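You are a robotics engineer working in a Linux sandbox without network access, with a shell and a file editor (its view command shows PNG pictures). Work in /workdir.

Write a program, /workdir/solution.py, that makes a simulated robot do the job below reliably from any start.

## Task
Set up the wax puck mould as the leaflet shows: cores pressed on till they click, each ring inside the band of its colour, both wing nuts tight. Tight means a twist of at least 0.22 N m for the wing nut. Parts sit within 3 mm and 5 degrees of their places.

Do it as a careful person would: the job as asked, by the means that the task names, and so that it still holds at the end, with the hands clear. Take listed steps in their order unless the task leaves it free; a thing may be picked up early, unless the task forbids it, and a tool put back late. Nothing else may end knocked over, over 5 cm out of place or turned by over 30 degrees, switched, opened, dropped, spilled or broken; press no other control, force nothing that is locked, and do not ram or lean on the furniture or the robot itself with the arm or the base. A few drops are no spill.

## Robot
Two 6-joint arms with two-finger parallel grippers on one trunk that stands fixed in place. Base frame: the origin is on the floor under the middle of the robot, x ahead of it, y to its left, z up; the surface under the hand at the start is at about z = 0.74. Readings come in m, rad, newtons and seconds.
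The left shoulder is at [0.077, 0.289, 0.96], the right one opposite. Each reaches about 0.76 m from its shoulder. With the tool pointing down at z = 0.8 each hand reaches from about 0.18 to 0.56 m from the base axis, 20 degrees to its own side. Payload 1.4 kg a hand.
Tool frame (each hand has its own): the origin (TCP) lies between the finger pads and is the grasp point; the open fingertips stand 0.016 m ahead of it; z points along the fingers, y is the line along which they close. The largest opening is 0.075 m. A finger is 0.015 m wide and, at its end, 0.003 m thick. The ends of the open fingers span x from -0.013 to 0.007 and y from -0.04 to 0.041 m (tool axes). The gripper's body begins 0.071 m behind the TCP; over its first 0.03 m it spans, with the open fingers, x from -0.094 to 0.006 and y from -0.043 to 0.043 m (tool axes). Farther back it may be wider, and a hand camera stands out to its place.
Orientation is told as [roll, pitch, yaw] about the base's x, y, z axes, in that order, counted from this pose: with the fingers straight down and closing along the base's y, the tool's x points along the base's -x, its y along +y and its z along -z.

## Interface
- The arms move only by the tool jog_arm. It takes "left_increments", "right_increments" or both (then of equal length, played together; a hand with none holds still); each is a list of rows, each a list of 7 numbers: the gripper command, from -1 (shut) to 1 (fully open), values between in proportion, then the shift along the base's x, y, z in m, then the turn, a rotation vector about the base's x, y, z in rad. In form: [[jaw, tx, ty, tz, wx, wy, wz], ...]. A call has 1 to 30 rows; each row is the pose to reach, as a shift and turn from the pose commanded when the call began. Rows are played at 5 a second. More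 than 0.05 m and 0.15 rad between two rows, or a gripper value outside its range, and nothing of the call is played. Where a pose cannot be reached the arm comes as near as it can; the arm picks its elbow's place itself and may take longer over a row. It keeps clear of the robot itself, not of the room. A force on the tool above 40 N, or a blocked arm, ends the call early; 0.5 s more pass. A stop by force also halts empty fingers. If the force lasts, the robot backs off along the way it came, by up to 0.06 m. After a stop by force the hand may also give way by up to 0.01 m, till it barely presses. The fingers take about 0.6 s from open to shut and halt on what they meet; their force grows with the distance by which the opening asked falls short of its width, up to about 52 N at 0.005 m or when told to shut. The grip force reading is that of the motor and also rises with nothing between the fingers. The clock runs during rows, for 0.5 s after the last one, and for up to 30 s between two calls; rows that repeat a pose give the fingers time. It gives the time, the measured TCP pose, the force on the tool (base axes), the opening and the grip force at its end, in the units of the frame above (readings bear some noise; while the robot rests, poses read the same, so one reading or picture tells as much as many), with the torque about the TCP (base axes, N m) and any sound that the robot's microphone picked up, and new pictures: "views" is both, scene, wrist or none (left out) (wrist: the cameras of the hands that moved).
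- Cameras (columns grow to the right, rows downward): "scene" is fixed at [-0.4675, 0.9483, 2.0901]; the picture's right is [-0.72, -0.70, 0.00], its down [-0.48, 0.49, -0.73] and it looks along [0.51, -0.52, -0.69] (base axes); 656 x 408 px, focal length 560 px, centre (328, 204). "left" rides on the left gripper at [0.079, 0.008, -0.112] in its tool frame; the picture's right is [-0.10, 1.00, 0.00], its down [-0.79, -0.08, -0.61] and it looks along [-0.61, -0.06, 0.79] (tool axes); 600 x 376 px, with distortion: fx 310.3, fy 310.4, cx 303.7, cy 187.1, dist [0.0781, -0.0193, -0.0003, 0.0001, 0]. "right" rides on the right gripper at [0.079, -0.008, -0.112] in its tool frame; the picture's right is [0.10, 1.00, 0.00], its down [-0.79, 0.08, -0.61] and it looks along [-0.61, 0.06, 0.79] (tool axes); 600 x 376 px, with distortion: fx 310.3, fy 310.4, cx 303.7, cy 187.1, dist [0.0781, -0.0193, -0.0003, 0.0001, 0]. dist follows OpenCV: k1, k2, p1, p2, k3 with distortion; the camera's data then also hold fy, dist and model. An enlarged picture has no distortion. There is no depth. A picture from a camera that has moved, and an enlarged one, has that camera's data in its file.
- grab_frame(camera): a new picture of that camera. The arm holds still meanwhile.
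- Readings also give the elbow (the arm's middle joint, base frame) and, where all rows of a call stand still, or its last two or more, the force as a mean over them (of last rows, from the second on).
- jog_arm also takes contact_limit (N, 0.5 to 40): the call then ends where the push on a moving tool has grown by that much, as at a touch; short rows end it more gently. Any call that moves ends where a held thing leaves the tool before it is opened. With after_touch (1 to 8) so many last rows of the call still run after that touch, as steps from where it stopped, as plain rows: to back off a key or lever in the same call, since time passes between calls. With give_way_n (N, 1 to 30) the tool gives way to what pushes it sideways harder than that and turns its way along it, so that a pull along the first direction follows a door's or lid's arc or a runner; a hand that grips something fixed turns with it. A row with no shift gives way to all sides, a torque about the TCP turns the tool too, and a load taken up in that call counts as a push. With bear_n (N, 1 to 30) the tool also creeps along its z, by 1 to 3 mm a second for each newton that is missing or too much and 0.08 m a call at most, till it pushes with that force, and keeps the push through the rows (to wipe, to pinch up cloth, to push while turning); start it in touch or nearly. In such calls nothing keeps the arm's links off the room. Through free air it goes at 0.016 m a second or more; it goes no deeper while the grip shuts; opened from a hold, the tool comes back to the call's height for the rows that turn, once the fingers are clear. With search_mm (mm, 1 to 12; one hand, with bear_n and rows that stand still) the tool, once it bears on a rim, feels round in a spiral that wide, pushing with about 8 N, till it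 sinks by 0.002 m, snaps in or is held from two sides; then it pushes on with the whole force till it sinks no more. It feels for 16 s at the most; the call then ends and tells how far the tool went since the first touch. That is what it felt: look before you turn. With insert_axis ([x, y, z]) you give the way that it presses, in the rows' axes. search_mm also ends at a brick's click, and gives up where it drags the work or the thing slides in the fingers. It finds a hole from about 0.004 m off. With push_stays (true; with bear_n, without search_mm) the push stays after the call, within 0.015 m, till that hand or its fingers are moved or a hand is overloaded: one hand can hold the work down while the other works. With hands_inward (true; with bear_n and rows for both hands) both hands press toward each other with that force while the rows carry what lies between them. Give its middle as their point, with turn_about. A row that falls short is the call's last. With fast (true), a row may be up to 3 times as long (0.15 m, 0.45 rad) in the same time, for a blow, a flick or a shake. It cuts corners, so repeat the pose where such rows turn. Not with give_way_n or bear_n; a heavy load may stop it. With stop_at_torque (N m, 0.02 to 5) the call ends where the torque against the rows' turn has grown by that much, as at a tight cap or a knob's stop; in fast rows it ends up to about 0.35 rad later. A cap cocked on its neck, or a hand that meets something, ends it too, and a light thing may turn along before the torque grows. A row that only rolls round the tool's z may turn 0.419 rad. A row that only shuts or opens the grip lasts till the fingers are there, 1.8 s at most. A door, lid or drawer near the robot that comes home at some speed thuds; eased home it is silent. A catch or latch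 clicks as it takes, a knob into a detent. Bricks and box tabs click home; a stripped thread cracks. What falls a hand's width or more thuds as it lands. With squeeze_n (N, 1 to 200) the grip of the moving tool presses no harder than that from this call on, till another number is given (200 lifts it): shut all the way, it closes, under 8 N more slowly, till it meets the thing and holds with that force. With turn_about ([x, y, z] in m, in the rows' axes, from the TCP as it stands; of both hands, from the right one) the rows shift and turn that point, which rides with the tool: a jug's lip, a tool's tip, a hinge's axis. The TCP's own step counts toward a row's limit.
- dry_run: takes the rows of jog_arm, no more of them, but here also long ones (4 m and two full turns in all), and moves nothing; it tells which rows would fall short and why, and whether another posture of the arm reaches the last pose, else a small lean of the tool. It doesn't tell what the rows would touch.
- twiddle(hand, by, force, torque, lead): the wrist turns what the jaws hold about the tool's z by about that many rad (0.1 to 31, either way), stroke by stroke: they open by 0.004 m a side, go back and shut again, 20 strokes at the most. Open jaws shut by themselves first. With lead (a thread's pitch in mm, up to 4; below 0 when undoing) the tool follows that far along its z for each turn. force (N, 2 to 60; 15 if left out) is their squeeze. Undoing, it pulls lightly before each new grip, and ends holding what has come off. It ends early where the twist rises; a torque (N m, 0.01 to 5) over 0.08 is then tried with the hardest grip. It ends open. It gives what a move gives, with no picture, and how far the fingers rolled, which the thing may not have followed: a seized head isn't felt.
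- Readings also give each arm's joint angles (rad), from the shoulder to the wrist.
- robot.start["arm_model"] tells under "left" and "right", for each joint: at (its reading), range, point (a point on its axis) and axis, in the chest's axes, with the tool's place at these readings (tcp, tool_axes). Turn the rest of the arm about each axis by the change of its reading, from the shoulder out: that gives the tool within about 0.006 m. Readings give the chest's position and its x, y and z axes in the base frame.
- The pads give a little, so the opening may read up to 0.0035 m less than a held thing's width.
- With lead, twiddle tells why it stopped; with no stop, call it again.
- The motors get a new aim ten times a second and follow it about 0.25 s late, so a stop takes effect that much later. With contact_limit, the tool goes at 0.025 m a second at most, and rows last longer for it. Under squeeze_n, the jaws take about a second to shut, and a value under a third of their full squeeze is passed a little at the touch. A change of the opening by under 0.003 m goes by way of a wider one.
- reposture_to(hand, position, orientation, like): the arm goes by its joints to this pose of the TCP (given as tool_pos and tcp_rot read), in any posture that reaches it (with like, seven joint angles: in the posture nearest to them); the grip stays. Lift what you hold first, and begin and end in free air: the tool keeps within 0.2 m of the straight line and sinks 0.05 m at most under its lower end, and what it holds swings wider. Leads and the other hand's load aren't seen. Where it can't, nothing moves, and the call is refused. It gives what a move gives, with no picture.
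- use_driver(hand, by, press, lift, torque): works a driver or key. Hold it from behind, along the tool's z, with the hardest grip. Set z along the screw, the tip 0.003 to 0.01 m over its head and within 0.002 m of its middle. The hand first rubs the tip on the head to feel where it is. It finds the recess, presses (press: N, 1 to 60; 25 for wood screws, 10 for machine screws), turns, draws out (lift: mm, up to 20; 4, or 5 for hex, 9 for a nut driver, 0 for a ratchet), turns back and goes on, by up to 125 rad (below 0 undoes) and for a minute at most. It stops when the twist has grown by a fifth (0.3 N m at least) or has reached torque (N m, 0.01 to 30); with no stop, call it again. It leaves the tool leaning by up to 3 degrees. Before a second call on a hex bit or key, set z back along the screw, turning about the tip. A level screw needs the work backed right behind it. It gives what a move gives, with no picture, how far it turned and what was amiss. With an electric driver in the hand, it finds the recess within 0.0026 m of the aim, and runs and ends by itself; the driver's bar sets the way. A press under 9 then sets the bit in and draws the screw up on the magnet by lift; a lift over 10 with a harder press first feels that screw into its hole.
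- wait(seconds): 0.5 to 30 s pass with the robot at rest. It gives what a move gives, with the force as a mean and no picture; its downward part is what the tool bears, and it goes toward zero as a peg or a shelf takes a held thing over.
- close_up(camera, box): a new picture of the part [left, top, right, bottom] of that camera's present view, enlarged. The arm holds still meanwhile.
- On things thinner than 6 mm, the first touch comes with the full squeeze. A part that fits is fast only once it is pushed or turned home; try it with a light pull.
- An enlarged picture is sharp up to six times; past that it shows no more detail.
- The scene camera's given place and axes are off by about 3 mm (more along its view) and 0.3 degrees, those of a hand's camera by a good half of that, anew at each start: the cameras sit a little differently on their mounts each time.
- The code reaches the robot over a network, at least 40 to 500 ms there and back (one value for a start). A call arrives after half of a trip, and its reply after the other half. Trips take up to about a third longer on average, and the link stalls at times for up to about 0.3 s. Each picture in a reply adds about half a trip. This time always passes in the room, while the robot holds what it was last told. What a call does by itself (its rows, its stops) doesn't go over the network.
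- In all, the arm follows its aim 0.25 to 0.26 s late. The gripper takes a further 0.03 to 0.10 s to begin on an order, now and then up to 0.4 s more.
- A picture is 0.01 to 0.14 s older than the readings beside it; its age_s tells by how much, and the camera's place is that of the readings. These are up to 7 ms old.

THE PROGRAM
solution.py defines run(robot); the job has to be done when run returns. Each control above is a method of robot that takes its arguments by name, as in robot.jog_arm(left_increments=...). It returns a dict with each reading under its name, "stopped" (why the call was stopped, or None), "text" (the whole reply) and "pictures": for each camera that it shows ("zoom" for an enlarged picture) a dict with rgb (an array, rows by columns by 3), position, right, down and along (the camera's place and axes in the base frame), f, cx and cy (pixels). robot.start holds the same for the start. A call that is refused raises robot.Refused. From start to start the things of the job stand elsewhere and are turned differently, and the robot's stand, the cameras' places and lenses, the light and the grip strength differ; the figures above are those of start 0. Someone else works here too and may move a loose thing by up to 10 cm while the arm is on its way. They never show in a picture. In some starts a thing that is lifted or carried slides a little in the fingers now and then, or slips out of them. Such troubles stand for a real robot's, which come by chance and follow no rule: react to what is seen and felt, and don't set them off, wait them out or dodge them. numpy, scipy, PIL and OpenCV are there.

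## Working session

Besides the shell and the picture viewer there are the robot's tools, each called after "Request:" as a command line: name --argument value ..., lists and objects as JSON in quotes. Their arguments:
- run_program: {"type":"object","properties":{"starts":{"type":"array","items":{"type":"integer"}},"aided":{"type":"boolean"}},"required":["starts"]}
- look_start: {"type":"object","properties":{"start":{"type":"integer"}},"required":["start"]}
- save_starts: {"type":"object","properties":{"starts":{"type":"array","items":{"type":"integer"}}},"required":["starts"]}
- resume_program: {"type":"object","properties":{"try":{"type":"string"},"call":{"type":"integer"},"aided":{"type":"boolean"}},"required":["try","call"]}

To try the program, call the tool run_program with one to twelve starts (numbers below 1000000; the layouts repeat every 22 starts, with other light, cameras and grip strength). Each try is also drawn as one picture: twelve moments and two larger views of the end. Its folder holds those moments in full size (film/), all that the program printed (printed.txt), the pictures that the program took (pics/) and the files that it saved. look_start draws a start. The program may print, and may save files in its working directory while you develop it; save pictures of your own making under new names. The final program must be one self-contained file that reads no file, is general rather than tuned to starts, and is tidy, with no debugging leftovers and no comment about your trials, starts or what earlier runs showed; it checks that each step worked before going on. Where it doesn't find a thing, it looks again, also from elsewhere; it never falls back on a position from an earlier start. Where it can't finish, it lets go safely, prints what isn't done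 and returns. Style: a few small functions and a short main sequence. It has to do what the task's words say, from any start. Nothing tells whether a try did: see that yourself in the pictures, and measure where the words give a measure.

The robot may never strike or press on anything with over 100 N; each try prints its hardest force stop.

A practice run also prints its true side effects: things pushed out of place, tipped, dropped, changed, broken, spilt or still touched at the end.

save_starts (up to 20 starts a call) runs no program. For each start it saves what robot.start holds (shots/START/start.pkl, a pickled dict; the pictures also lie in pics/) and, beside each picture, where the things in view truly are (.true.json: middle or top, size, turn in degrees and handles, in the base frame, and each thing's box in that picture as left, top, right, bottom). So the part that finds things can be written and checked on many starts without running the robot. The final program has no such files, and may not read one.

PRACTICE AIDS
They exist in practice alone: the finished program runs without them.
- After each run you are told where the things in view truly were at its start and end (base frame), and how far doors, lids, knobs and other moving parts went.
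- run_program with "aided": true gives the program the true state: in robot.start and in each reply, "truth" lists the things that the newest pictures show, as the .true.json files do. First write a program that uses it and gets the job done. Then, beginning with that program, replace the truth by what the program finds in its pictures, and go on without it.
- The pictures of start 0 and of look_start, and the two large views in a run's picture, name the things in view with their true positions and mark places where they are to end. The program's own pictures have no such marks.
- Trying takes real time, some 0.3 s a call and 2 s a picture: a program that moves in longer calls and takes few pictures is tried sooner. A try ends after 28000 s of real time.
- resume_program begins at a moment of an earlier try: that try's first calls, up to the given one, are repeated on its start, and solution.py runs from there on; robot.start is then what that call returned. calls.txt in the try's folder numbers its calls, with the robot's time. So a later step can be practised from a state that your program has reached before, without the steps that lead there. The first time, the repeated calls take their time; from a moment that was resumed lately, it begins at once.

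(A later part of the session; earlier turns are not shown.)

```bash
cd /workdir; cat src/d_arm.py src/e_plan.py
```

```text
# ---------------------------------------------------------------- one arm

WIDE_OPEN = .075
TRAVEL_HEIGHT = TABLE + .14


class Arm:
    """Moves one arm to true poses, by a model of how its readings are off."""

    def __init__(self, robot, name):
        self.robot, self.name, self.side = robot, name, 1 if name == "left" else -1
        self.reply, self.lash = robot.start, np.zeros(6)
        self.error = np.zeros(len(ERROR_SIZES))
        self.joints = joints_for(self.side, self.reading())[0]
        self.whole = View(robot.start["pictures"][name])
        self.mount = inv(self.reading()) @ self.whole.pose
        self.mounts_read = [self.mount]
        self.opening, self.aim = WIDE_OPEN, None

    def read(self, what):
        return np.array(self.reply[f"{self.name}_{what}"])

    def reading(self):
        spin = Rotation.from_euler("xyz", self.read("tcp_rot")).as_rotvec()
        return shift(self.read("tool_pos")) @ turn(spin) @ DOWN

    @property
    def pose(self):
        return true_tool_pose(self.side, self.joints + self.lash, self.error)

    @property
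    def aimed(self):
        return self.joints if self.aim is None else self.aim

    def joints_to(self, pose):
        aim = pose
        for _ in range(4):
            joints, slack = joints_for(self.side, aim)
            aim = pose @ inv(true_tool_pose(self.side, joints, self.error)) @ tool_pose(self.side, joints)
        return joints, slack

    def leeway(self, pose):
        """How far (m, or tenths of a rad) a pose lies inside the arm's reach and its joints' ranges."""
        joints, slack = self.joints_to(pose)
        return np.minimum(slack, np.minimum(joints - JOINT_RANGES[0], JOINT_RANGES[1] - joints).min(-1) / 10)

    def bearing(self, pose):
        return np.arctan2(*(place_of(pose) - shoulder(self.side))[1::-1])

    def station(self, pose):
        """The joint angles to aim at for a pose, drawn in if it is out of reach."""
        inward = min(self.joints_to(pose)[1] - MM, 0) * turn(Z, self.bearing(pose))[:3, 0]
        end = self.joints_to(shift(inward) @ pose)[0]
        return np.clip(end - np.clip(self.lash + 3 * (self.joints + self.lash - end), -BACKLASH, BACKLASH), *JOINT_RANGES)

    def strain(self, at, forces):
        """How far each soft joint's aim must lie beyond it for a point on the tool to push with these forces."""
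        places = place_of(tool_pose(self.side, self.joints + 1e-5 * np.eye(7, 6)) @ at)
        return forces @ (places[:6] - places[6]).T / 1e-5 / STIFFNESS

    def way(self, stations, pace, swing=.13):
        """Rows from the present aim through these joint angles, at most pace (m) and swing (rad) apart."""
        rows = [self.aimed]
        for end in stations:
            path = tool_pose(self.side, np.linspace(rows[-1], end, 11))
            steps = step_between(path[:-1], path[1:]) * 10
            count = int(max(norm(steps[:, :3], axis=1).max() / pace, norm(steps[:, 3:], axis=1).max() / swing)) + 1
            rows += list(np.linspace(rows[-1], end, count + 1)[1:])
        rows = np.array([rows[0], *rows, rows[-1], rows[-1]])
        return .28 * rows[:-2] + .44 * rows[1:-1] + .28 * rows[2:]      # eased, so that the soft arm doesn't swing

    def play(self, path, touching=False, **options):
        """Plays rows of joint angles. Out of touch, the next call makes up for what these fell short."""
        jaw = float(np.clip(2 * self.opening / WIDE_OPEN - 1, -1, 1))
        for part in np.split(path, range(30, len(path), 30)):
            rows = step_between(tool_pose(self.side, self.aimed), tool_pose(self.side, part)).tolist()
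            self.reply = self.robot.jog_arm(**{f"{self.name}_increments": [[jaw, *row] for row in rows]}, **options)
            before, self.joints = self.joints, joints_for(self.side, self.reading())[0]
            self.lash = np.clip(self.lash + before - self.joints, -BACKLASH, BACKLASH)
            self.aim = None if self.reply["stopped"] or "out of reach" in self.reply["text"] else part[-1]
            if self.reply["stopped"]:
                raise Failed(self.reply["stopped"])
        if not touching:
            self.aim = None

    def go(self, *poses, pace=.01):
        self.play(self.way(map(self.station, poses), pace))

    def travel(self, pose):
        """Goes up, across and down to a pose."""
        ends = np.array([up(max(TRAVEL_HEIGHT - end[2, 3], 0)) @ end for end in (self.pose, pose)])
        path = true_tool_pose(self.side, np.linspace(*map(self.station, ends), 4), self.error)
        path[:, 2, 3] = np.linspace(*ends[:, 2, 3], 4)
        self.go(*path, *[pose] * int(pose[2, 3] < TRAVEL_HEIGHT), pace=.04)

    def settle(self, pose, tolerance):
        for _ in range(4):
            miss = step_between(self.pose, pose)
            if norm(miss[:2]) > tolerance or abs(miss[2]) > 3 * tolerance or norm(miss[3:]) > .02:
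                self.go(pose, pace=.007)

    def push(self, pose, downward, at=np.eye(4), pace=.005, sideways=(0,)):
        """Goes to a pose and bears on it with each of these forces in turn."""
        forces = np.outer(downward, -Z) + np.outer(sideways, turn(Z, self.bearing(pose))[:3, 1])
        self.play(self.way(self.station(pose) + self.strain(at, forces), pace), True)

    def grip(self, opening, squeeze=200):
        self.opening = opening
        self.play(np.array([self.aimed] * 2), True, squeeze_n=squeeze)

    def holds(self, kind):
        return self.opening == 0 and -.004 < self.read("finger_gap") - kind.width < .002

    def park(self):
        rest = shift([.21, .48 * self.side, 1]) @ hand_frame(.8 * self.side, .1)
        if norm(step_between(self.pose, rest)[:3]) > .03:
            self.travel(rest)

    def look(self, box=None):
        """A picture from the hand's camera, or an enlarged part of it; its data also sharpen the joints' reading."""
        if box is None:
            view = View(self.robot.grab_frame(camera=self.name)["pictures"][self.name])
        else:
            view = View(self.robot.close_up(camera=self.name, box=box)["pictures"]["zoom"])
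        self.mounts_read.append(inv(self.reading()) @ view.pose)
        self.joints = joints_for(self.side, view.pose @ inv(median_pose(self.mounts_read)))[0]
        view.pose = self.pose @ self.mount
        return view

    def look_at(self, point, radius):
        whole = self.whole
        whole.pose = self.pose @ self.mount
        half = max(radius / whole.pixel_size(point) / whole.size[1], 1 / 12) * whole.size
        if half[0] > .45 * whole.size[0]:
            return self.look()
        middle = np.clip(whole.pixels(point), half, whole.size - half)
        return self.look([int(round(v)) for v in (*(middle - half), *(middle + half))])


# ---------------------------------------------------------------- planning a move

LEANS = np.linspace(0, .84, 13)
SPINS = np.linspace(0, 2 * np.pi, 64, endpoint=False)
FIRST_TWIST = 8                    # steps of SPINS by which a nut is turned on before it is let go
TRUNK = grid([.108], spread(.4, .04), [.845], [.05])
CAMERA = np.array([(x, y, z) for x, z in ((62, -125), (96, -99), (110, -117)) for y in range(-25, 26, 10)]) * MM
AWKWARD = 5


class Bench:
    """The arms, and what is known of the things on the table."""

    def __init__(self, robot):
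        self.arms = [Arm(robot, "left"), Arm(robot, "right")]
        self.first_views = [View(robot.start["pictures"][arm.name]) for arm in self.arms]
        self.base = self.carrying = None
        self.loose, self.fitted, self.board = [], [], []

    def seat(self, kind, at):
        return self.base @ shift([*at, kind.seat])

    def free_seats(self, kind):
        return [at for at in SEATS[kind] if (kind, at) not in self.fitted]

    def cylinders(self, but, later=()):
        """Upright cylinders (x, y, top, radius) round all other things, with these later steps taken as done."""
        fitted = self.fitted + [(kind, at) for kind in later for at in SEATS[kind]]
        things = [Thing(BASE, self.base), *self.loose, *(Thing(kind, self.seat(kind, at)) for kind, at in fitted)]
        return np.vstack([thing.bulk() for thing in things if thing is not but] + self.board)


@dataclass
class Plan:
    """How to move a thing: the tool's pose on it, and the thing's poses where it is taken and left."""
    cost: float
    arm: Arm = None
    thing: Thing = None
    grasp: np.ndarray = None
    opening: float = None
    start: np.ndarray = None
    end: np.ndarray = None
    at: tuple = None               # its seat on the base; None if it is only put down
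    lean: float = None


def finger_points(opening):
    """Points on the fingers and the gripper's body (tool frame)."""
    sections = (16, -7.5, 2.5), (2, -18, 4), (-12, -31, 6), (-26, -42, 11), (-38, -51, 16), (-50, -94, 21), (-71, -94, 21)
    return np.vstack([grid(np.linspace(back, 7.5, 5), side * (opening / 2 / MM + np.array([0, thick])), [z])
                      for z, back, thick in sections for side in (1, -1)]) * MM


def clearance(points, cylinders):
    """The least distance of each set of points from upright cylinders."""
    return np.min([np.maximum(norm(points[..., :2] - [x, y], axis=-1) - radius, points[..., 2] - top).min(-1)
                   for x, y, top, radius in cylinders], 0)


def efforts(arm, poses, grasps, opening, cylinders):
    """How awkward each grasp (rows) is on a thing in each of these poses (columns); infinite out of reach."""
    tools, centre = poses @ grasps[:, None], place_of(poses[0])
    leeway = np.minimum(arm.leeway(tools), arm.leeway(up(.03) @ tools))
    cost, within = np.full(leeway.shape, np.inf), leeway > .003
    if within.any():
        apart = norm(cylinders[:, :2] - centre[:2], axis=1)
        beside = (apart > .005) & (apart < .17) & (cylinders[:, 2] > centre[2] + .006)
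        fingers, camera = carried(tools[within], finger_points(opening)), carried(tools[within], CAMERA)
        room = np.min([clearance(fingers, [*cylinders[beside], *TRUNK]), clearance(camera, [*cylinders, *TRUNK]),
                       camera[..., 2].min(1) - TABLE], 0)
        cost[within] = (2 * np.exp(-leeway[within] / .012) + 8 * np.exp(-np.maximum(room, -.008) / .004)
                        + abs(arm.joints_to(tools[within])[0][:, 4:]) @ [.4, .15])
    return cost


def holds(kind):
    """Ways to hold a kind of thing, as rows of the hand's yaw on it, its lean and its extra height, and the opening."""
    yaws, rises = SPINS[:32] if kind is PLATE else [0], [0, .009] if kind.height > .03 else [0]
    askew = [(grid([-1, -.7, -.35, .35, .7, 1], LEANS, [0]), .05)] if kind is NUT else []
    return [(grid(yaws, LEANS, rises), kind.width + .014)] + askew


def plans(arm, thing, cylinders, goal, at):
    """Ways for an arm to take a thing to its seat, or to a spot on the table."""
    kind = thing.kind
    starts = levelled(thing.pose) @ turn(Z, SPINS[::32 if kind.oblong else 1])
    ends = goal @ turn(Z, SPINS[::32 if kind is PLATE else 1])
    for ways, opening in holds(kind):
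        yaw, lean, rise = ways.T
        askew = yaw * (kind is NUT)                 # a nut that is gripped askew turns square in the jaws
        grasps = up(rise) @ kind.grasp(yaw, lean)
        taking = efforts(arm, starts, grasps, opening, cylinders)
        if np.isfinite(taking.min()):
            leaving = efforts(arm, ends, turn(Z, -askew) @ grasps, kind.width + .012, cylinders)
            if kind is NUT and at:
                leaving = np.maximum(leaving, np.roll(leaving, FIRST_TWIST, 1))
            total = taking.min(1) + leaving.min(1) + lean + 2 * lean ** 4 + 100 * rise + 1.5 * np.sqrt(abs(askew))
            k = total.argmin()
            yield Plan(total[k], arm, thing, grasps[k], opening, starts[taking[k].argmin()], ends[leaving[k].argmin()],
                       at, lean[k])


def cheapest(options):
    return min(options, key=lambda plan: plan.cost, default=Plan(np.inf))


def best_plan(bench, thing, cylinders, goal, at=None):
    return cheapest(plan for arm in bench.arms for plan in plans(arm, thing, cylinders, goal, at))


def free_spots(bench, thing):
    """Poses on the open table for a thing, the handiest for both arms first."""
    spots = grid(np.arange(.27, .55, .03), spread(.5, .03), [TABLE])
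    poses = (shift(spots)[:, None] @ turn(Z, SPINS[:32:8 if thing.kind is PLATE else 32])).reshape(-1, 4, 4)
    shape = Thing(thing.kind, np.eye(4)).bulk()
    room = clearance(carried(poses, shape[:, :3] * [1, 1, 0]), bench.cylinders(thing)) - shape[0, 3]
    return sorted(poses[room > .035], key=lambda pose: norm(place_of(pose)[:2] - [.33, 0]))


def next_move(bench, kind):
    """Plans the hardest move that is left for this kind of part, by way of the table if it can't be made in one go."""
    things, seats = [thing for thing in bench.loose if thing.kind is kind], bench.free_seats(kind)
    if not things:
        raise Failed(f"no loose {kind.name} is in sight")
    direct = [[best_plan(bench, thing, bench.cylinders(thing), bench.seat(kind, at), at) for at in seats] for thing in things]
    costs = np.array([[min(plan.cost, 999) for plan in row] for row in direct])
    row, column = max(zip(*linear_sum_assignment(costs)), key=lambda pair: costs[pair])
    options, thing, at = [direct[row][column]], things[row], seats[column]
    if options[0].cost > AWKWARD:
        cylinders = bench.cylinders(thing)
        for spot in free_spots(bench, thing)[:36:3]:
            options.append(best_plan(bench, thing, cylinders, spot))
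            options[-1].cost += 2 + best_plan(bench, Thing(kind, spot), cylinders, bench.seat(kind, at), at).cost
    return cheapest(options)


def shut_in(bench, thing):
    """Whether a thing would be awkward to take once the steps before its own are done."""
    later = list(SEATS)[:list(SEATS).index(thing.kind)]
    now, then = (best_plan(bench, thing, bench.cylinders(thing, steps), thing.pose).cost for steps in ((), later))
    return then > now + AWKWARD
```

```bash
cd /workdir; cat src/f_find.py src/g_work.py
```

```text
# ---------------------------------------------------------------- finding things

def doubt(across, upward, tilt, yaw):
    """How far a pose may be off, given in mm and rad."""
    return [across * MM, across * MM, upward * MM, tilt, tilt, yaw]


def overviews(bench, attempt):
    """Enlarged pictures that cover the table, taken from a little elsewhere at each attempt."""
    views = []
    for arm in bench.arms:
        for x, lean in (.49, .25), (.42, .12), (.33, .03), (.21, 0):
            arm.opening = WIDE_OPEN
            arm.travel(shift([x, (.3 - .08 * np.sin(2 * attempt)) * arm.side, 1.01]) @ hand_frame(0, lean))
            views += [arm.look(box) for box in ([0, 0, 310, 194], [290, 0, 600, 194])]
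        arm.park()
    return views


def find_base(views):
    found = [thing for view in views for thing in sightings(view, BASE, [BASE_TOP], doubt(12, 12, .06, .06))]
    return [levelled(up(BASE_TOP - thing.pose[2, 3]) @ thing.pose) for thing in likeliest(found)[:1]]


def viewpoints(arm, base):
    """Tool poses within reach from which the hand's camera sees the base from all sides."""
    for yaw, lean, distance in (0, .55, .24), (-.6, .4, .33), (-1.2, 0, .22), (0, -.15, .3), (.6, .1, .2), (1.2, .3, .3):
        steps = np.arange(25)
        eyes = place_of(arm.mount) + np.outer(distance + .003 * steps, [-.42, 0, .91])
        poses = shift(place_of(base)) @ hand_frame(arm.bearing(base) + yaw * .95 ** steps, lean + .03 * steps) @ shift(-eyes)
        poses[:, 2, 3] = np.maximum(poses[:, 2, 3], TRAVEL_HEIGHT)
        yield poses[np.argmax(arm.leeway(poses) > .006)]


def camera_mount(arm, view):
    """The camera's pose on the tool, from where it sees the open fingers."""
    fingers = locate(view, view.pose @ inv(arm.mounts_read[0]), finger_edges, doubt(2, 2, .002, .002))[0]
    return inv(fingers) @ view.pose


def calibrate(arm, base, slack):
    """Fits an arm's errors to views of the base, whose pose may be off by slack; returns the base's pose."""
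    def misfit(values):
        joints, seen, weights = map(np.array, zip(*sights))
        error, step = np.split(values * sizes, [-6])
        poses = true_tool_pose(arm.side, joints, error) @ arm.mount @ seen
        return np.r_[(step_between(nudged(base, step), poses)[:, None] @ weights).ravel(), values]

    sizes = np.r_[ERROR_SIZES, slack, slack, 0, 0, 0, 2 * slack]
    values, step, sights, mounts = 0 * sizes, np.zeros(6), [], []
    for pose in viewpoints(arm, base):
        arm.travel(pose)
        view = arm.look()
        seen = locate(view, nudged(base, step), band_edges, doubt(13, 13, .05, .05))[0]
        seen, share, information = locate(view, seen, band_edges, doubt(2, 4, .03, .03))
        mounts.append(camera_mount(arm, view))
        arm.mount = median_pose(mounts)
        if share > .55:
            covariance = inv(information) + np.diag(np.square(doubt(.5, .5, .001, .001)))
            sights.append((arm.joints + arm.lash, inv(view.pose) @ seen, np.linalg.cholesky(inv(covariance))))
            values = least_squares(misfit, values).x
            arm.error, step = np.split(values * sizes, [-6])
        debug('cal', round(share, 2), sights and round(norm(misfit(values)), 1))
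    debug(arm.error * 1000, step * 1000, step_between(arm.mount, np.array(mounts)) * 1000)
    arm.park()
    if len(sights) < 4 or norm(misfit(values)) > 15:
        arm.error = 0 * ERROR_SIZES
        raise Failed(f"the {arm.name} hand's views of the base don't agree")
    return nudged(base, step)


def get_bearings(bench, attempt):
    """Finds the base and calibrates both arms on it."""
    found = (not attempt and find_base(bench.first_views)) or find_base(overviews(bench, attempt))
    if not found:
        raise Failed("the base is not in sight")
    near, far = sorted(bench.arms, key=lambda arm: -arm.side * found[0][1, 3])
    bench.base = calibrate(far, calibrate(near, found[0], .05), 0)


def take_stock(bench, attempt):
    """Finds all the parts that are not fitted yet; after a mishap they may also lie on the base."""
    views = overviews(bench, attempt)
    for base in find_base(views) if attempt else []:
        bench.base = base @ turn(Z, np.pi * (base[:3, 0] @ bench.base[:3, 0] < 0))
    bench.loose = []
    for kind in filter(bench.free_seats, SEATS):
        feet = {kind.foot, TABLE, BASE_TOP, BASE_TOP + kind.seat} if attempt else {kind.foot}
        taken = [bench.seat(*fitted) for fitted in bench.fitted if fitted[0] is kind]
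        found = [thing for view in views for thing in sightings(view, kind, feet, doubt(2, 5, .01, .07))
                 if all(norm(place_of(thing.pose - seat)[:2]) > .03 for seat in taken)]
        bench.loose += likeliest(found)[:len(bench.free_seats(kind))]
        debug(kind.name, [(round(t.score, 2), place_of(t.pose).round(3).tolist()) for t in likeliest(found)[:6]])
    bench.board += [[*place_of(thing.pose), .045] for thing in bench.loose if thing.kind is DISC and not attempt]


def see(arm, kind, pose, unsure, edges=None):
    """A close look at a thing near a pose: where it is."""
    view = arm.look_at(place_of(pose @ up(kind.height / 2)), 1.15 * max(kind.radius, kind.height / 2) + 3 * unsure[0])
    seen, share, _ = locate(view, pose, edges or kind.edges, [*unsure[:5], unsure[5] if kind.oblong else .001])
    debug_fit(arm, kind.name, view, pose, seen, share, edges or kind.edges)
    if share < .3:
        raise Failed(f"the {kind.name} is not where it was")
    return seen


def see_held(arm, kind, held):
    """Where a thing sits in the hand, given where it was last."""
    def edges(eye):
        outline = kind.edges(eye)
        return outline[(abs(carried(held, outline[:, :3])[:, 1]) < kind.width / 2 - .0012) | (kind is PLATE)]

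    if not arm.holds(kind):
        raise Failed(f"the {kind.name} is not in the hand")
    seen = see(arm, kind, arm.pose @ held, doubt(1, 1, .02, .05), edges)
    return inv(arm.pose) @ seen


def mould_edges(fitted, eye):
    """The edges that tell where the base is: those of the plate once it is on, till then of the bands and rings."""
    def edges(kind, at):
        seat = np.array([*at, kind.seat])
        return kind.edges(eye - seat) + np.r_[seat, np.zeros(6)]

    if (PLATE, (0, 0)) in fitted:
        return edges(PLATE, (0, 0))
    outline = np.vstack([band_edges(eye)] + [edges(kind, at) for kind, at in fitted if kind in RINGS.values()])
    sight = eye - outline[:, :3]
    rays = outline[:, None, :3] + np.linspace(.003, .04, 12)[:, None] * (sight / sight[:, 2:])[:, None]
    parts = [(*at, kind.seat + kind.height, kind.radius) for kind, at in fitted]
    return outline[clearance(rays, parts) > -MM] if parts else outline


def see_mould(bench, arm):
    """Brings the base's pose up to date, as this arm sees it from here."""
    def edges(eye):
        outline = mould_edges(bench.fitted, eye)
        return outline[view.shows(carried(bench.base, outline[:, :3])) | (np.arange(len(outline)) % 20 == 0)]

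    view = arm.look()
    seen, share, _ = locate(view, bench.base, edges, doubt(3, 2, .005, .01))
    debug_fit(arm, 'mould', view, bench.base, seen, share, edges)
    if share < .35:
        raise Failed("the base is not where it was")
    bench.base = seen


def see_stud(bench, arm, at):
    """How far the top of a stud is from where the plate suggests."""
    top = bench.base @ shift([*at, .053])
    view = arm.look_at(place_of(top), .012)
    seen, share, _ = locate(view, top, stud_edges, doubt(1.2, .2, .001, .001))
    debug_fit(arm, 'stud', view, top, seen, share, stud_edges)
    return place_of(seen - top) * (share > .3)


# ---------------------------------------------------------------- moving parts

def pick(bench, plan):
    """Grips a thing and lifts it; returns where it sits in the hand."""
    arm, kind = plan.arm, plan.thing.kind
    over = max(kind.height - kind.tips, .012)
    arm.opening = plan.opening
    arm.travel(up(over + .022) @ plan.start @ plan.grasp)
    pose = levelled(see(arm, kind, plan.start, doubt(5, 4, .01, .1)))
    arm.settle(up(over + .005) @ pose @ plan.grasp, 2 * MM)
    for _ in range(3):
        arm.settle(up(.003) @ pose @ plan.grasp, MM)
        arm.push(pose @ plan.grasp, [0, 1.5 * (kind is WASHER)])
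        seen = see(arm, kind, pose, doubt(1, 1, .005, .03))
        pose, held = levelled(seen), inv(arm.pose) @ seen
        debug('  grasp miss', place_of(plan.grasp @ held) * 1000)
        if (abs(place_of(plan.grasp @ held)) < [.0015, .003, max(.002, kind.tips / 3)]).all():
            break
    arm.grip(0, kind.squeeze)
    bench.carrying = plan
    held[1, 3] = 0
    if kind is NUT:
        square = held @ turn(Z, np.arctan2(-held[1, 0], held[1, 1]))
        held = inv(arm.pose) @ see(arm, kind, arm.pose @ square, doubt(1.5, .5, .005, .2))
    held = see_held(arm, kind, held)
    lift = [arm.station(up(height) @ pose @ plan.grasp) + arm.strain(held, kind.weight * Z) for height in (0, .03)]
    arm.play(arm.way(lift, .01))
    return held


def let_go(bench, arm, kind):
    bench.carrying = None
    arm.grip(kind.width + .012)
    arm.aim = None
    clear = up(kind.height + .012) @ arm.pose
    arm.go(clear, shift(-.04 * clear[:3, 2] * [1, 1, 0]) @ clear, pace=.012)


def put_down(bench, plan, spot, held):
    arm, kind = plan.arm, plan.thing.kind
    arm.travel(up(.025) @ spot @ inv(held))
    arm.go(up(.008) @ spot @ inv(held))
    arm.push(spot @ inv(held), [0, kind.weight + 1.5, kind.weight + .5], held)
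    let_go(bench, arm, kind)
    plan.thing.pose = see(arm, kind, spot, doubt(3, 3, .01, .1))


def peck(arm, kind, seat, held):
    """Touches down at spots round a seat till the part slips on; returns the pose aimed at then, or None."""
    drift = np.zeros(3)
    for k in range(10):
        spot = kind.play * np.sqrt(max(k - 1, 0)) * turn(Z, 2.4 * k)[:3, 0]
        aim = shift(spot + drift) @ seat
        arm.push(up(kind.entry) @ aim @ inv(held), [-1.5, 2.5, 2.5, 2.5, 2.5], held, .005, [0, 0, 1.5, -1.5, 0])
        miss = place_of(arm.pose @ held - up(kind.entry) @ seat)
        debug('  peck', k, (spot * 1000).round(1), (miss * 1000).round(1))
        if miss[2] < -.003:
            return aim
        drift += .6 * (spot - miss) * [1, 1, 0]
    return None


def slip_on(bench, plan, held):
    """Brings a held part over its seat and feels it onto its guide; returns the pose to press it to, and its hold."""
    arm, kind = plan.arm, plan.thing.kind
    seat, on_base = plan.end, inv(bench.base) @ plan.end
    over = up(kind.entry + .03 - .018 * plan.lean)
    arm.travel(over @ seat @ inv(held))
    for _ in range(3):
        held = see_held(arm, kind, held)
        if kind is not PLATE:
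            see_mould(bench, arm)
            seat = bench.base @ on_base
        if plan.at in STUDS:
            seat = shift(see_stud(bench, arm, plan.at)) @ seat
        arm.go(up(kind.entry + .006) @ seat @ inv(held), pace=.005)
        aim = peck(arm, kind, seat, held)
        if aim is not None:
            return aim, held
        arm.go(up(kind.entry) @ seat @ inv(held), over @ seat @ inv(held))
    raise Failed(f"the {kind.name} does not go on")


def press_home(arm, kind, aim, held):
    arm.push(aim @ inv(held), [1, kind.weight + 1.5], held)
    if kind is CORE:
        for force in 6, 10, 15:
            if not arm.reply.get("heard"):
                arm.push(aim @ inv(held), [force], held, .012)
    if kind is NUT:
        turning = [arm.station(aim @ turn(Z, -angle) @ inv(held)) for angle in SPINS[1:FIRST_TWIST + 1]]
        arm.play(arm.way(turning + arm.strain(held, -2 * Z), .01), True)
        aim = aim @ turn(Z, -SPINS[FIRST_TWIST])
    debug('  pressed', step_between(aim, arm.pose @ held) * 1000)
    arm.push(aim @ inv(held), [kind.weight + .3], held, .012)


def check_seated(bench, arm, kind, at):
    if kind is not PLATE:
        see_mould(bench, arm)
    seat = bench.seat(kind, at)
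    seen = see(arm, kind, seat, doubt(1, 2, .02, 1 if kind is NUT else .02))
    if norm(place_of(seen - seat)) > .004 or tilt_of(inv(seat) @ seen) > .08:
        raise Failed(f"the {kind.name} does not sit in its place")


def move(bench, plan):
    """Carries out a plan and checks the outcome."""
    if np.isinf(plan.cost):
        raise Failed("a part or its place is out of reach")
    arm, kind = plan.arm, plan.thing.kind
    debug('MOVE', kind.name, arm.name, plan.at, 'cost %.1f lean %.2f' % (plan.cost, plan.lean), place_of(plan.start), '#%d' % (len(arm.robot.LOG) - 1))
    bench.arms[arm.side > 0].park()
    if kind is PLATE and plan.at:              # once held, it hides the base from the camera
        on_base = inv(bench.base) @ plan.end
        arm.travel(up(.03) @ plan.end @ plan.grasp @ shift(.05 * plan.lean * (X - Z)))
        see_mould(bench, arm)
        plan.end = bench.base @ on_base
    held = pick(bench, plan)
    if plan.at:
        press_home(arm, kind, *slip_on(bench, plan, held))
        let_go(bench, arm, kind)
        check_seated(bench, arm, kind, plan.at)
        bench.loose.remove(plan.thing)
        bench.fitted.append((kind, plan.at))
    else:
        put_down(bench, plan, plan.end, held)


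def free_hands(bench):
    """Puts back what a hand still holds and draws both hands back."""
    plan, bench.carrying = bench.carrying, None
    if plan and plan.arm.holds(plan.thing.kind):
        put_down(bench, plan, plan.start, inv(plan.grasp))
    for arm in bench.arms:
        if arm.opening < .025:
            arm.grip(max(arm.read("finger_gap") + .012, .028))
        arm.park()


def make_room(bench):
    for thing in bench.loose:
        if shut_in(bench, thing):
            move(bench, cheapest(best_plan(bench, thing, bench.cylinders(thing), spot) for spot in free_spots(bench, thing)[:4]))


def assemble(bench):
    for kind in SEATS:
        while bench.free_seats(kind):
            move(bench, next_move(bench, kind))
```

```bash
cd /workdir; cat src/h_nuts.py src/y_main.py src/z_dev.py; cat dev/e17.py; cat dev/off.py dev/ed.py dev/sm.py
```

```text
# ---------------------------------------------------------------- tightening the nuts
# The half-open fingers stand on either side of the hub and push the wings round, like a slotted key.

ROLL = 1.87
TWIST = .55                        # N m at the wrist, whose own friction takes a part of it


def key_pose(arm, nut, floor, roll):
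    """The tool's pose round a nut's hub at this roll of the wrist, leaning no more than the reach asks for."""
    frames = hand_frame(arm.bearing(nut), np.arange(0, .7, .01)) @ turn(Z, -roll)
    tools = shift(place_of(nut) + .006 * Z) @ frames @ shift(np.outer(np.clip(.01 * frames[:, 2, 0], -.003, .003), X))
    lowest = carried(tools, grid([-.0075, .0075], [-.0105, .0105], [.016]))[..., 2].min(1)
    tools = tools @ up((max(floor + .001, nut[2, 3] - .002) - lowest) / frames[:, 2, 2])
    return tools[np.argmax(np.minimum(arm.leeway(tools), .008))]


def see_nut(arm, nut):
    return levelled(see(arm, NUT, nut, doubt(1.2, 1.5, .003, 1)))


def stroke(arm, nut, floor):
    """Turns a nut by up to half a turn: its poses before and after, and whether the twist ended the stroke."""
    def wings(nut):
        return wrapped(yaw_of(nut) - arm.bearing(nut) - .55, np.pi) + .55

    roll = wings(nut)
    rows = arm.way([arm.station(key_pose(arm, nut, floor, min(roll, ROLL)) @ up(-.028))], .1, .39)
    arm.play(np.vstack([rows, rows[-1]]), fast=True)
    nut = see_nut(arm, nut)
    roll = min(roll + wrapped(wings(nut) - roll, np.pi), ROLL)
    key = key_pose(arm, nut, floor, roll)
    arm.go(key @ up(-.018), key, pace=.008)
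    debug('  key', round(roll, 2), 'tilt', round(np.pi - tilt_of(key), 2), step_between(key, arm.pose) * 1000)
    if norm(place_of(arm.pose - key)) > .006:
        raise Failed("the fingers do not get round the nut")
    arm.grip(.018)
    stop = "start"
    while stop and "torque" not in stop:
        keys = [key_pose(arm, nut, floor, angle) @ up(.002) for angle in np.linspace(arm.joints[5], -ROLL, 9)[1:]]
        try:
            arm.play(arm.way(arm.joints_to(np.array(keys))[0], .03), True, stop_at_torque=TWIST)
        except Failed:
            if "torque" not in arm.reply["stopped"] and "left the tool" not in arm.reply["stopped"]:
                raise
        stop = arm.reply["stopped"]
    debug('  turned', arm.joints[5], arm.read('torque'), arm.read('wrist_force'))
    arm.aim, arm.opening = None, .028
    arm.go(arm.pose @ up(-.028))
    return nut, bool(stop)


def tighten(bench, at):
    """Turns a nut till it is down on its washer and a further stroke no longer moves it."""
    floor = bench.seat(WASHER, at) @ up(WASHER.height)
    arm, other = sorted(bench.arms, key=lambda arm: -arm.side * floor[1, 3])
    debug('TIGHTEN', at, arm.name, '#%d' % (len(arm.robot.LOG) - 1))
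    other.park()
    arm.opening = .028
    arm.travel(key_pose(arm, floor, floor[2, 3], 0) @ up(-.045))
    see_mould(bench, arm)
    floor = bench.seat(WASHER, at) @ up(WASHER.height)
    bench.fitted.remove((NUT, at))
    nut = levelled(see(arm, NUT, floor @ up(.004), doubt(2, 3, .003, 1)))
    bench.fitted.append((NUT, at))
    for _ in range(24):
        before, stopped = stroke(arm, nut, floor[2, 3])
        if stopped:
            nut = see_nut(arm, before)
            if abs(wrapped(yaw_of(nut) - yaw_of(before), np.pi)) < .2 and nut[2, 3] - floor[2, 3] < .002:
                return
        else:
            nut = shift(place_of(before)) @ turn(Z, arm.bearing(before) - ROLL + .4)
        debug('  nut height', (nut[2, 3] - floor[2, 3]) * 1000)
    raise Failed("a wing nut does not get tight")


# ---------------------------------------------------------------- the job

def run(robot):
    bench = Bench(robot)
    for attempt in range(ATTEMPTS):
        try:
            free_hands(bench)
            if bench.base is None:
                get_bearings(bench, attempt)
            take_stock(bench, attempt)
            make_room(bench)
            assemble(bench)
            for at in *STUDS, STUDS[0]:
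                tighten(bench, at)
            free_hands(bench)
            return print("The mould is set up.")
        except (Failed, robot.Refused) as trouble:
            print("Setback:", trouble)
    print("Not done")
    free_hands(bench)

# ---- development only
import pickle, time, builtins, traceback
ATTEMPTS=6
np.set_printoptions(precision=3,suppress=True,linewidth=200,legacy='1.25')
class Logged:
    def __init__(s,robot):
        s._r=robot; s.start=robot.start; s.Refused=robot.Refused; s.LOG=[]; s._log('start',{},robot.start); s.truth=robot.start.get('truth')
    def _log(s,name,kw,rep):
        d={k:v for k,v in rep.items() if k!='pictures'}
        if rep.get('pictures'): d['pics']={c:{**p,'rgb':cv2.imencode('.jpg',p['rgb'],[cv2.IMWRITE_JPEG_QUALITY,97,cv2.IMWRITE_JPEG_SAMPLING_FACTOR,cv2.IMWRITE_JPEG_SAMPLING_FACTOR_444])[1]} for c,p in rep['pictures'].items()}
        if rep.get('truth'): s.truth=rep['truth']
        s.LOG.append((name,kw,d))
    def note(s,**kw): s.LOG[-1][2].setdefault('note',{}).update(kw)
    def save(s): pickle.dump(s.LOG,open('log.pkl','wb'))
    def __getattr__(s,name):
        def f(**kw):
            rep=getattr(s._r,name)(**kw); s._log(name,kw,rep)
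            if rep.get('stopped'): debug('  #%d stopped:'%(len(s.LOG)-1),rep['stopped'])
            if rep.get('heard'): debug('  #%d heard'%(len(s.LOG)-1),rep['heard'])
            return rep
        return f
_look=Arm.look
def _look2(self,*a,**k):
    v=_look(self,*a,**k); self.robot.note(pose=v.pose.copy(),tool=self.pose,arm=self.name,joints=self.joints,error=self.error.copy(),args=a); return v
Arm.look=_look2
_dbg=open('debug.txt','w',buffering=1)
def print(*a): builtins.print('#%d'%(len(ROBOT.LOG)-1),*a); debug('#%d'%(len(ROBOT.LOG)-1),*a)
def debug(*a): builtins.print(*a,file=_dbg)
def debug_fit(arm,name,view,guess,fit,share,edges):
    arm.robot.note(kind=name,fit=fit,guess=guess,share=share,outline=outline_of(edges,view,fit))
    debug('  #%d see %s %.2f'%(len(arm.robot.LOG)-1,name,share),(step_between(guess,fit)*1000).round(1))
def state_of(b):
    return dict(arms=[{k:v for k,v in vars(a).items() if k not in('robot','reply','whole')} for a in b.arms],base=b.base,board=b.board,loose=[(t.kind.name,t.pose) for t in b.loose],fitted=[(k.name,at) for k,at in b.fitted])
def _keep(f):
    def g(bench,*a): ROBOT.note(state=pickle.dumps(state_of(bench))); return f(bench,*a)
    return g
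move,tighten,take_stock=_keep(move),_keep(tighten),_keep(take_stock)
_run=run
def run(robot):
    global ROBOT
    ROBOT=Logged(robot); t=time.process_time()
    try: (globals().get('go') or _run)(ROBOT)
    finally: ROBOT.save(); debug('cpu',time.process_time()-t)
def restore(robot,run,call):
    L=pickle.load(open(f'/workdir/runs/{run}/log.pkl','rb')); st=pickle.loads(L[call][2]['note']['state'])
    robot.start={**L[0][2],'pictures':{c:{**p,'rgb':cv2.imdecode(p['rgb'],1)} for c,p in L[0][2]['pics'].items()}}
    b=Bench(robot); rep=robot.wait(seconds=.5); K={k.name:k for k in SEATS}
    for a,s in zip(b.arms,st['arms']): vars(a).update(s); a.reply=rep; a.joints=joints_for(a.side,a.reading())[0]
    b.base,b.board,b.loose,b.fitted=st['base'],st['board'],[Thing(K[n],p) for n,p in st['loose']],[(K[n],at) for n,at in st['fitted']]
    return b
def go(robot):
    b=restore(robot,'027_start8',93); rng=np.random.default_rng(0)
    for a in b.arms:
        az=a.bearing(b.base)
        for k in range(26):
            while True:
                T=shift([*(shoulder(a.side)+rng.uniform(.42,.58)*turn(Z,az)[:3,0])[:2],rng.uniform(.87,.95)])@hand_frame(az,rng.uniform(-.1,.35))
                j,s=a.joints_to(T)
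                if .001<s<(.016 if k%4 else .04) and j[3]<-.05: break
            a.go(T,pace=.03); v=a.look()
            Q=locate(v,b.base,band_edges,doubt(14,14,.05,.05))[0]; Q,sh,_=locate(v,Q,band_edges,doubt(3,6,.05,.03))
            e=step_between(a.pose,b.base@inv(Q)@a.pose); R=turn(Z,-az)[:3,:3]
            debug(a.name,'%.2f'%sh,a.joints[1:4],'slack %.1f'%(joints_for(a.side,a.reading())[1]*1000),((a.joints-j)[1:4]*1000).round(),(np.r_[R@e[:3],R@e[3:]]*1000).round(1))
        a.park()
# offline helpers: from off import *
import glob,sys
for _f in sorted(glob.glob('/workdir/src/[a-y]_*.py')): exec(compile(open(_f).read(),_f,'exec'))
import pickle,time
from vis0 import show
np.set_printoptions(precision=2,suppress=True,linewidth=200)
def load(run):
    r=sorted(glob.glob(f'/workdir/runs/{run}*/log.pkl'))[0] if '_' not in run else f'/workdir/runs/{run}/log.pkl'
    return pickle.load(open(r,'rb'))
def view_of(d):
    p=dict(list(d['pics'].values())[0])
    if p['rgb'].ndim<3: p['rgb']=cv2.imdecode(p['rgb'],1)
    v=View(p); v.note=d.get('note',{})
    if 'pose' in v.note: v.pose=v.note['pose']
    return v
def rect(v,T,w,h,res):
    g=grid(-np.arange(-h/2,h/2,res),np.arange(-w/2,w/2,res),[0])[:,[1,0,2]]
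    return sample(v.rgb,v.pixels(carried(T,g)),0).reshape(len(np.arange(-h/2,h/2,res)),-1,3).copy()
def overlay(v,pose,outline,im=None,col=(255,0,255)):
    im=v.rgb.copy() if im is None else im
    for q in v.pixels(carried(pose,outline[:,:3])): cv2.circle(im,(int(q[0]*16),int(q[1]*16)),14,col,-1,cv2.LINE_8,4)
    return im
def rd(d,n='left'):
    spin = Rotation.from_euler("xyz", d[n+"_tcp_rot"]).as_rotvec()
    return shift(d[n+"_tool_pos"]) @ turn(spin) @ DOWN
def raw(d):
    p=dict(list(d['pics'].values())[0])
    if p['rgb'].ndim<3: p['rgb']=cv2.imdecode(p['rgb'],1)
    return View(p)
KINDS_={k.name:k for k in [*SEATS,BASE]}
def pics(L,ks,cols=3,sc=1,dots=True):
    ims=[]
    for k in ks:
        if 'pics' not in L[k][2]: continue
        v=view_of(L[k][2]); im=v.rgb
        if dots and 'fit' in v.note: im=overlay(v,v.note['fit'],v.note['outline'])
        im=im.astype(np.uint8); cv2.putText(im,str(k),(3,14),0,.5,(255,255,0)); ims.append(im)
    show(ims,cols,sc)
def ed(f,*pairs):
    p='/workdir/src/'+f+'.py'; s=open(p).read()
    for a,b in zip(pairs[::2],pairs[1::2]):
        assert s.count(a)==1,(f,s.count(a),a)
        s=s.replace(a,b)
    open(p,'w').write(s)
def fn(f,name,new):
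    """replace a top-level function or a method"""
    import re
    p='/workdir/src/'+f+'.py'; s=open(p).read()
    m=re.search(r'^( *)def %s\(.*\n(?:(?:\1 +.*)?\n)*'%name,s,re.M); assert m,name
    tail=m.group(0)[len(m.group(0).rstrip('\n')):]
    open(p,'w').write(s[:m.start()]+(new.strip('\n')+tail if new else '')+s[m.end():])
import sys,glob,re
for a in sys.argv[1:]:
  for r in sorted(glob.glob(f'/workdir/runs/{a}*/debug.txt')):
    out=[]; t=open(r).read()
    for blk in re.split(r'^(?=MOVE|TIGHTEN)',t,flags=re.M)[1:]:
        h=blk.split('\n')[0]; n=h.split()[-1]
        if h[0]=='M':
            m=re.match(r'MOVE (.*) (left|right) (.*) cost (\S+) lean (\S+)',h); s='%s%s%s%s:%d'%(m[1][:2],m[2][0].upper(),'*' if m[3]=='None' else '',m[5][1:3],blk.count('peck'))
        else: s='T%d'%blk.count('  key')
        if 'Setback' in blk: s+='!'+n
        out.append(s)
    print(r.split('/')[-2],' '.join(out),t.strip().split('\n')[-1][:8])
```

```bash
cd /workdir; cat runs/028_start8/debug.txt; tail -30 runs/027_start8/debug.txt; cat runs/027_start8/printed.txt; grep -n "TIGHTEN" -A6 runs/027_start8/debug.txt | head -60
```

```text
left 1.00 [ 0.763 -0.643 -0.201] slack 29.6 [-29.  55. -37.] [-0.9 -1.3  0.1 -0.8  0.9 -0.7]
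left 0.97 [ 1.003 -0.861 -0.171] slack 13.8 [  7. -18.  12.] [-2.2 -0.6 -0.  -1.1  0.1  0.3]
left 0.86 [ 0.957 -0.869 -0.265] slack 14.1 [ 19. -14.   1.] [-2.  -0.8 -0.2 -1.7 -0.3  0.1]
left 0.89 [ 0.917 -0.876 -0.189] slack 13.2 [ -7.  19. -13.] [-1.5 -0.5 -0.5 -0.9  1.4  0.2]
left 0.74 [ 0.858 -0.679 -0.428] slack 27.1 [-7.  6. -1.] [-1.3 -0.8 -0.1 -0.1 -0.6 -0.3]
left 0.99 [ 0.976 -0.905 -0.144] slack 11.5 [  4. -22.  16.] [-2.2 -1.7 -0.3 -1.4  0.4 -2.1]
left 0.97 [ 1.077 -1.019 -0.071] slack 6.3 [-8. -4.  1.] [-3.7 -1.5 -0.5 -1.3 -0.3 -1.4]
left 0.90 [ 1.04  -0.858 -0.328] slack 14.2 [ -5.  35. -26.] [-2.6 -0.8  0.  -1.7 -0.4 -0.1]
left 0.78 [ 0.775 -0.69  -0.32 ] slack 26.3 [ 19. -21.  11.] [-0.8 -0.1 -0.5 -1.   1.7  0.9]
left 0.94 [ 0.954 -0.934 -0.117] slack 10.0 [-27.  19.  -8.] [-1.6 -0.5 -0.1 -0.1  0.3 -0.4]
left 0.99 [ 1.019 -1.01  -0.06 ] slack 6.5 [ 8. -1.  7.] [-3.4 -0.9 -0.9 -0.2  0.8 -0.2]
left 0.66 [ 1.057 -1.096 -0.187] slack 3.3 [-6. -7. -7.] [-5.6 -0.3 -2.1 -1.  -0.8 -0.7]
left 0.87 [ 0.967 -0.835 -0.397] slack 15.6 [-14.   5.  -5.] [-19.9   0.2 -19.7  -0.2  64.7  -0.2]
left 0.52 [ 1.097 -1.083 -0.25 ] slack 4.4 [ 52. -51.  43.] [  3.   -0.5   8.6  -0.7 -32.7  -0. ]
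left 0.98 [ 0.915 -0.845 -0.094] slack 14.9 [ 4. 22. -9.] [-4.3  0.4 -2.6 -0.8  9.2  1.5]
left 0.63 [ 0.954 -0.933 -0.263] slack 10.1 [-13.  -5.  -9.] [-2.4 -0.7 -0.2 -2.4 -1.7  0. ]
left 0.98 [ 0.822 -0.509 -0.465] slack 43.2 [-5. 30. -7.] [-1.9 -0.  -0.3 -0.4  1.   0.9]
left 0.69 [ 0.871 -0.891 -0.207] slack 12.3 [ 13. -35.  10.] [-1.4 -1.2 -0.7 -1.1  0.1 -1.3]
left 0.83 [ 1.02  -0.93  -0.271] slack 10.2 [  5. -38.  26.] [-2.5 -1.3 -0.1 -0.5 -0.4 -1.9]
left 0.87 [ 0.938 -0.852 -0.259] slack 15.1 [  9.   5. -11.] [-1.8 -0.5 -0.5 -1.2  0.  -0.5]
left 0.91 [ 0.789 -0.65  -0.311] slack 29.3 [ -4.  17. -14.] [-1.   0.2 -0.  -1.2  0.9  0.7]
left 0.94 [ 0.847 -0.849 -0.118] slack 14.8 [-7. -5.  9.] [-1.  -0.1 -0.1 -0.3  0.6 -0.1]
left 0.77 [ 1.109 -1.055 -0.245] slack 5.2 [  6. -30.   8.] [-3.5 -1.3 -0.1 -1.3 -2.2 -1. ]
left 0.65 [ 1.156 -1.163 -0.182] slack 1.9 [ 76. -94.  69.] [  1.   -0.7   8.6  -1.4 -35.5  -1.4]
left 0.91 [ 0.901 -0.735 -0.072] slack 22.1 [-28.  36. -15.] [-8.9  0.6 -6.7  0.3 29.6  1.4]
left 0.89 [ 0.909 -0.879 -0.178] slack 13.0 [-0. -2. -7.] [-1.5 -0.6 -0.3 -1.2  1.   0.5]
right 0.85 [ 0.762 -0.643 -0.195] slack 30.3 [-8.  9. -7.] [-0.1  0.9  2.4 -3.8  6.2 -2.1]
right 0.98 [ 1.053 -1.041 -0.199] slack 5.6 [ 13. -30.  17.] [-1.6  1.1  0.4 -1.9  0.3  0.9]
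right 0.98 [ 1.072 -0.973 -0.299] slack 8.5 [-1. 10. -8.] [-1.6  1.7  0.  -0.7 -1.1  0.9]
right 0.90 [ 0.971 -0.893 -0.046] slack 12.9 [-1. -1.  6.] [ 0.2  1.2  1.5 -2.7 -1.6  1.2]
right 0.90 [ 0.971 -1.07  -0.167] slack 4.2 [-20.  42. -23.] [-1.2  1.   1.2 -1.2  0.6 -0.6]
right 0.97 [ 1.1   -1.032 -0.248] slack 5.3 [ -5.  19. -14.] [-1.3  0.5 -0.1 -1.1 -0.6  0. ]
right 0.91 [ 0.901 -0.87  -0.323] slack 13.6 [ 20. -31.  18.] [-1.5  1.2 -0.3 -0.9  1.8  0.5]
right 0.88 [ 1.034 -0.945 -0.403] slack 9.4 [-26.  27.  -9.] [-1.7  1.4  0.2  0.2 -1.2  0.1]
right 0.90 [ 0.794 -0.72  -0.385] slack 23.4 [  1.  16. -14.] [-1.2  0.7  0.  -0.8  2.8 -1. ]
right 0.91 [ 1.009 -0.89  -0.054] slack 12.7 [  5. -39.  20.] [ 0.3  0.5  1.2 -3.5 -4.3 -0.1]
right 0.89 [ 1.175 -1.158 -0.305] slack 1.9 [ -8.  35. -13.] [-1.6  0.8 -0.1 -1.2 -2.1 -1. ]
right 0.85 [ 1.162 -1.136 -0.088] slack 2.3 [-15.  33. -22.] [-1.2  0.5  0.  -2.2 -0.9  0.8]
right 0.95 [ 0.879 -0.782 -0.373] slack 19.2 [ 3. -2.  2.] [-1.5  0.7  0.  -1.   0.2 -1. ]
right 0.79 [ 1.207 -1.219 -0.346] slack 0.6 [  8. -26.  15.] [-1.7  1.1 -0.6 -0.1 -1.2 -0. ]
right 0.94 [ 0.966 -1.02  -0.07 ] slack 6.5 [ 19. -36.  19.] [-1.2  0.5 -0.1 -0.8  1.2  1.2]
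right 0.89 [ 0.925 -0.864 -0.107] slack 13.9 [-13.  30. -16.] [-0.4  0.6  0.9 -2.8  3.1  0.2]
right 0.91 [ 1.05  -0.967 -0.188] slack 8.2 [-14.  13.  -7.] [-1.3  0.8 -0.2 -1.3 -1.4  1.1]
right 0.84 [ 1.013 -0.951 -0.401] slack 9.0 [ -8.  36. -18.] [-1.9  1.4 -0.5 -0.3 -1.7  0.6]
right 0.85 [ 1.036 -0.888 -0.204] slack 12.8 [ 23. -54.  28.] [-1.2  0.5  0.4 -1.1 -1.3 -0.4]
right 0.96 [ 0.988 -0.9   -0.234] slack 12.3 [-11.  31. -15.] [-1.3 -0.3  0.2  1.5  0.8  0.1]
right 0.90 [ 0.78  -0.702 -0.093] slack 25.6 [ 2. -4. -4.] [  0.4   2.6   4.2 -10.9  12.1  -1. ]
right 0.83 [ 1.066 -1.073 -0.33 ] slack 4.3 [-20.  21.  -7.] [-1.9  2.1 -0.2 -0.8 -1.2  0.7]
right 0.97 [ 0.853 -0.849 -0.205] slack 15.0 [ 15. -16.   8.] [-1.2  0.8  0.8 -0.9  1.9  1. ]
right 0.91 [ 0.974 -0.833 -0.437] slack 15.7 [-18.  17.  -7.] [-1.5  0.8  0.1  0.5 -0.7 -0.5]
right 0.86 [ 0.773 -0.625 -0.185] slack 31.8 [ 15. -20.   7.] [ 0.1  0.4  1.8 -5.1  7.  -1.2]
right 0.91 [ 0.958 -0.834 -0.419] slack 15.4 [-27.  37. -12.] [-1.5  1.8  0.6 -1.1 -1.6  1.4]
cpu 21.478930207
  pressed [-0.755  0.104 -0.134  2.497  4.639  7.099]
  #592 see mould 0.74 [-0.9  1.   1.  -0.5 -2.5 -3.4]
  #593 see wing nut 0.68 [    1.      0.7    -0.4   -23.7     5.6 -1177.3]
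MOVE wing nut right (-0.098, 0) cost 0.9 lean 0.35 [ 0.347 -0.304  0.74 ] #593
  #595 see wing nut 0.71 [ -0.4  -2.8   1.   -4.5  14.4 -12.2]
  #602 see wing nut 0.71 [ -0.5  -0.2   0.4 -10.    3.5  -4.4]
  grasp miss [-0.817 -2.423 -0.351]
  #604 see wing nut 0.75 [-0.   1.5 -0.4 -0.9  5.7  0.1]
  #605 see wing nut 0.71 [-0.8 -0.4  0.2 -1.9  5.   1.6]
  #608 see wing nut 0.80 [ 0.1 -0.2 -0.2 -3.  -7.2 -3.3]
  #609 see mould 0.67 [-1.7 -0.6 -1.8 -0.6  5.3  3. ]
  #610 see stud 0.79 [ 1.3  1.2  0.  -0.1  0.1 -0. ]
  peck 0 [0. 0. 0.] [-1.   1.6 -0.6]
  peck 1 [-0.  0.  0.] [-0.8  1.6 -0.8]
  peck 2 [ 0.  -0.5  0. ] [-2.1  0.9 -0.8]
  peck 3 [0.4 0.6 0. ] [ 0.1  0.2 -5.5]
  pressed [-2.486  1.659 -0.807 -0.794  5.444 16.32 ]
  #621 see mould 0.73 [ 1.  -0.1  0.2 -1.4 -0.9 -0.5]
  #622 see wing nut 0.81 [    0.8     1.      0.1   -17.4    -5.5 -1358.5]
TIGHTEN (0.098, 0) left #622
  #625 see mould 0.16 [-5.2  1.8  0.  -3.   1.   5.5]
#625 Setback: the base is not where it was
TIGHTEN (0.098, 0) left #652
  #654 see mould 0.17 [ 2.8  0.8  0.5  0.8  0.4 -4. ]
#654 Setback: the base is not where it was
TIGHTEN (0.098, 0) left #681
  #683 see mould 0.16 [-5.4 -2.4 -1.4 -0.2 -1.6 10.6]
#683 Setback: the base is not where it was
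#683 Not done
cpu 218.13359048499998
#15 Setback: the left hand's views of the base don't agree
#104 Setback: stopped in row 7 (left hand): the held thing left the tool; the commanded pose is now the measured one
#498 Setback: the washer is not where it was
#625 Setback: the base is not where it was
#654 Setback: the base is not where it was
#683 Setback: the base is not where it was
#683 Not done
324:TIGHTEN (0.098, 0) left #622
325-  #625 see mould 0.16 [-5.2  1.8  0.  -3.   1.   5.5]
326-#625 Setback: the base is not where it was
327:TIGHTEN (0.098, 0) left #652
328-  #654 see mould 0.17 [ 2.8  0.8  0.5  0.8  0.4 -4. ]
329-#654 Setback: the base is not where it was
330:TIGHTEN (0.098, 0) left #681
331-  #683 see mould 0.16 [-5.4 -2.4 -1.4 -0.2 -1.6 10.6]
332-#683 Setback: the base is not where it was
333-#683 Not done
334-cpu 218.13359048499998
```

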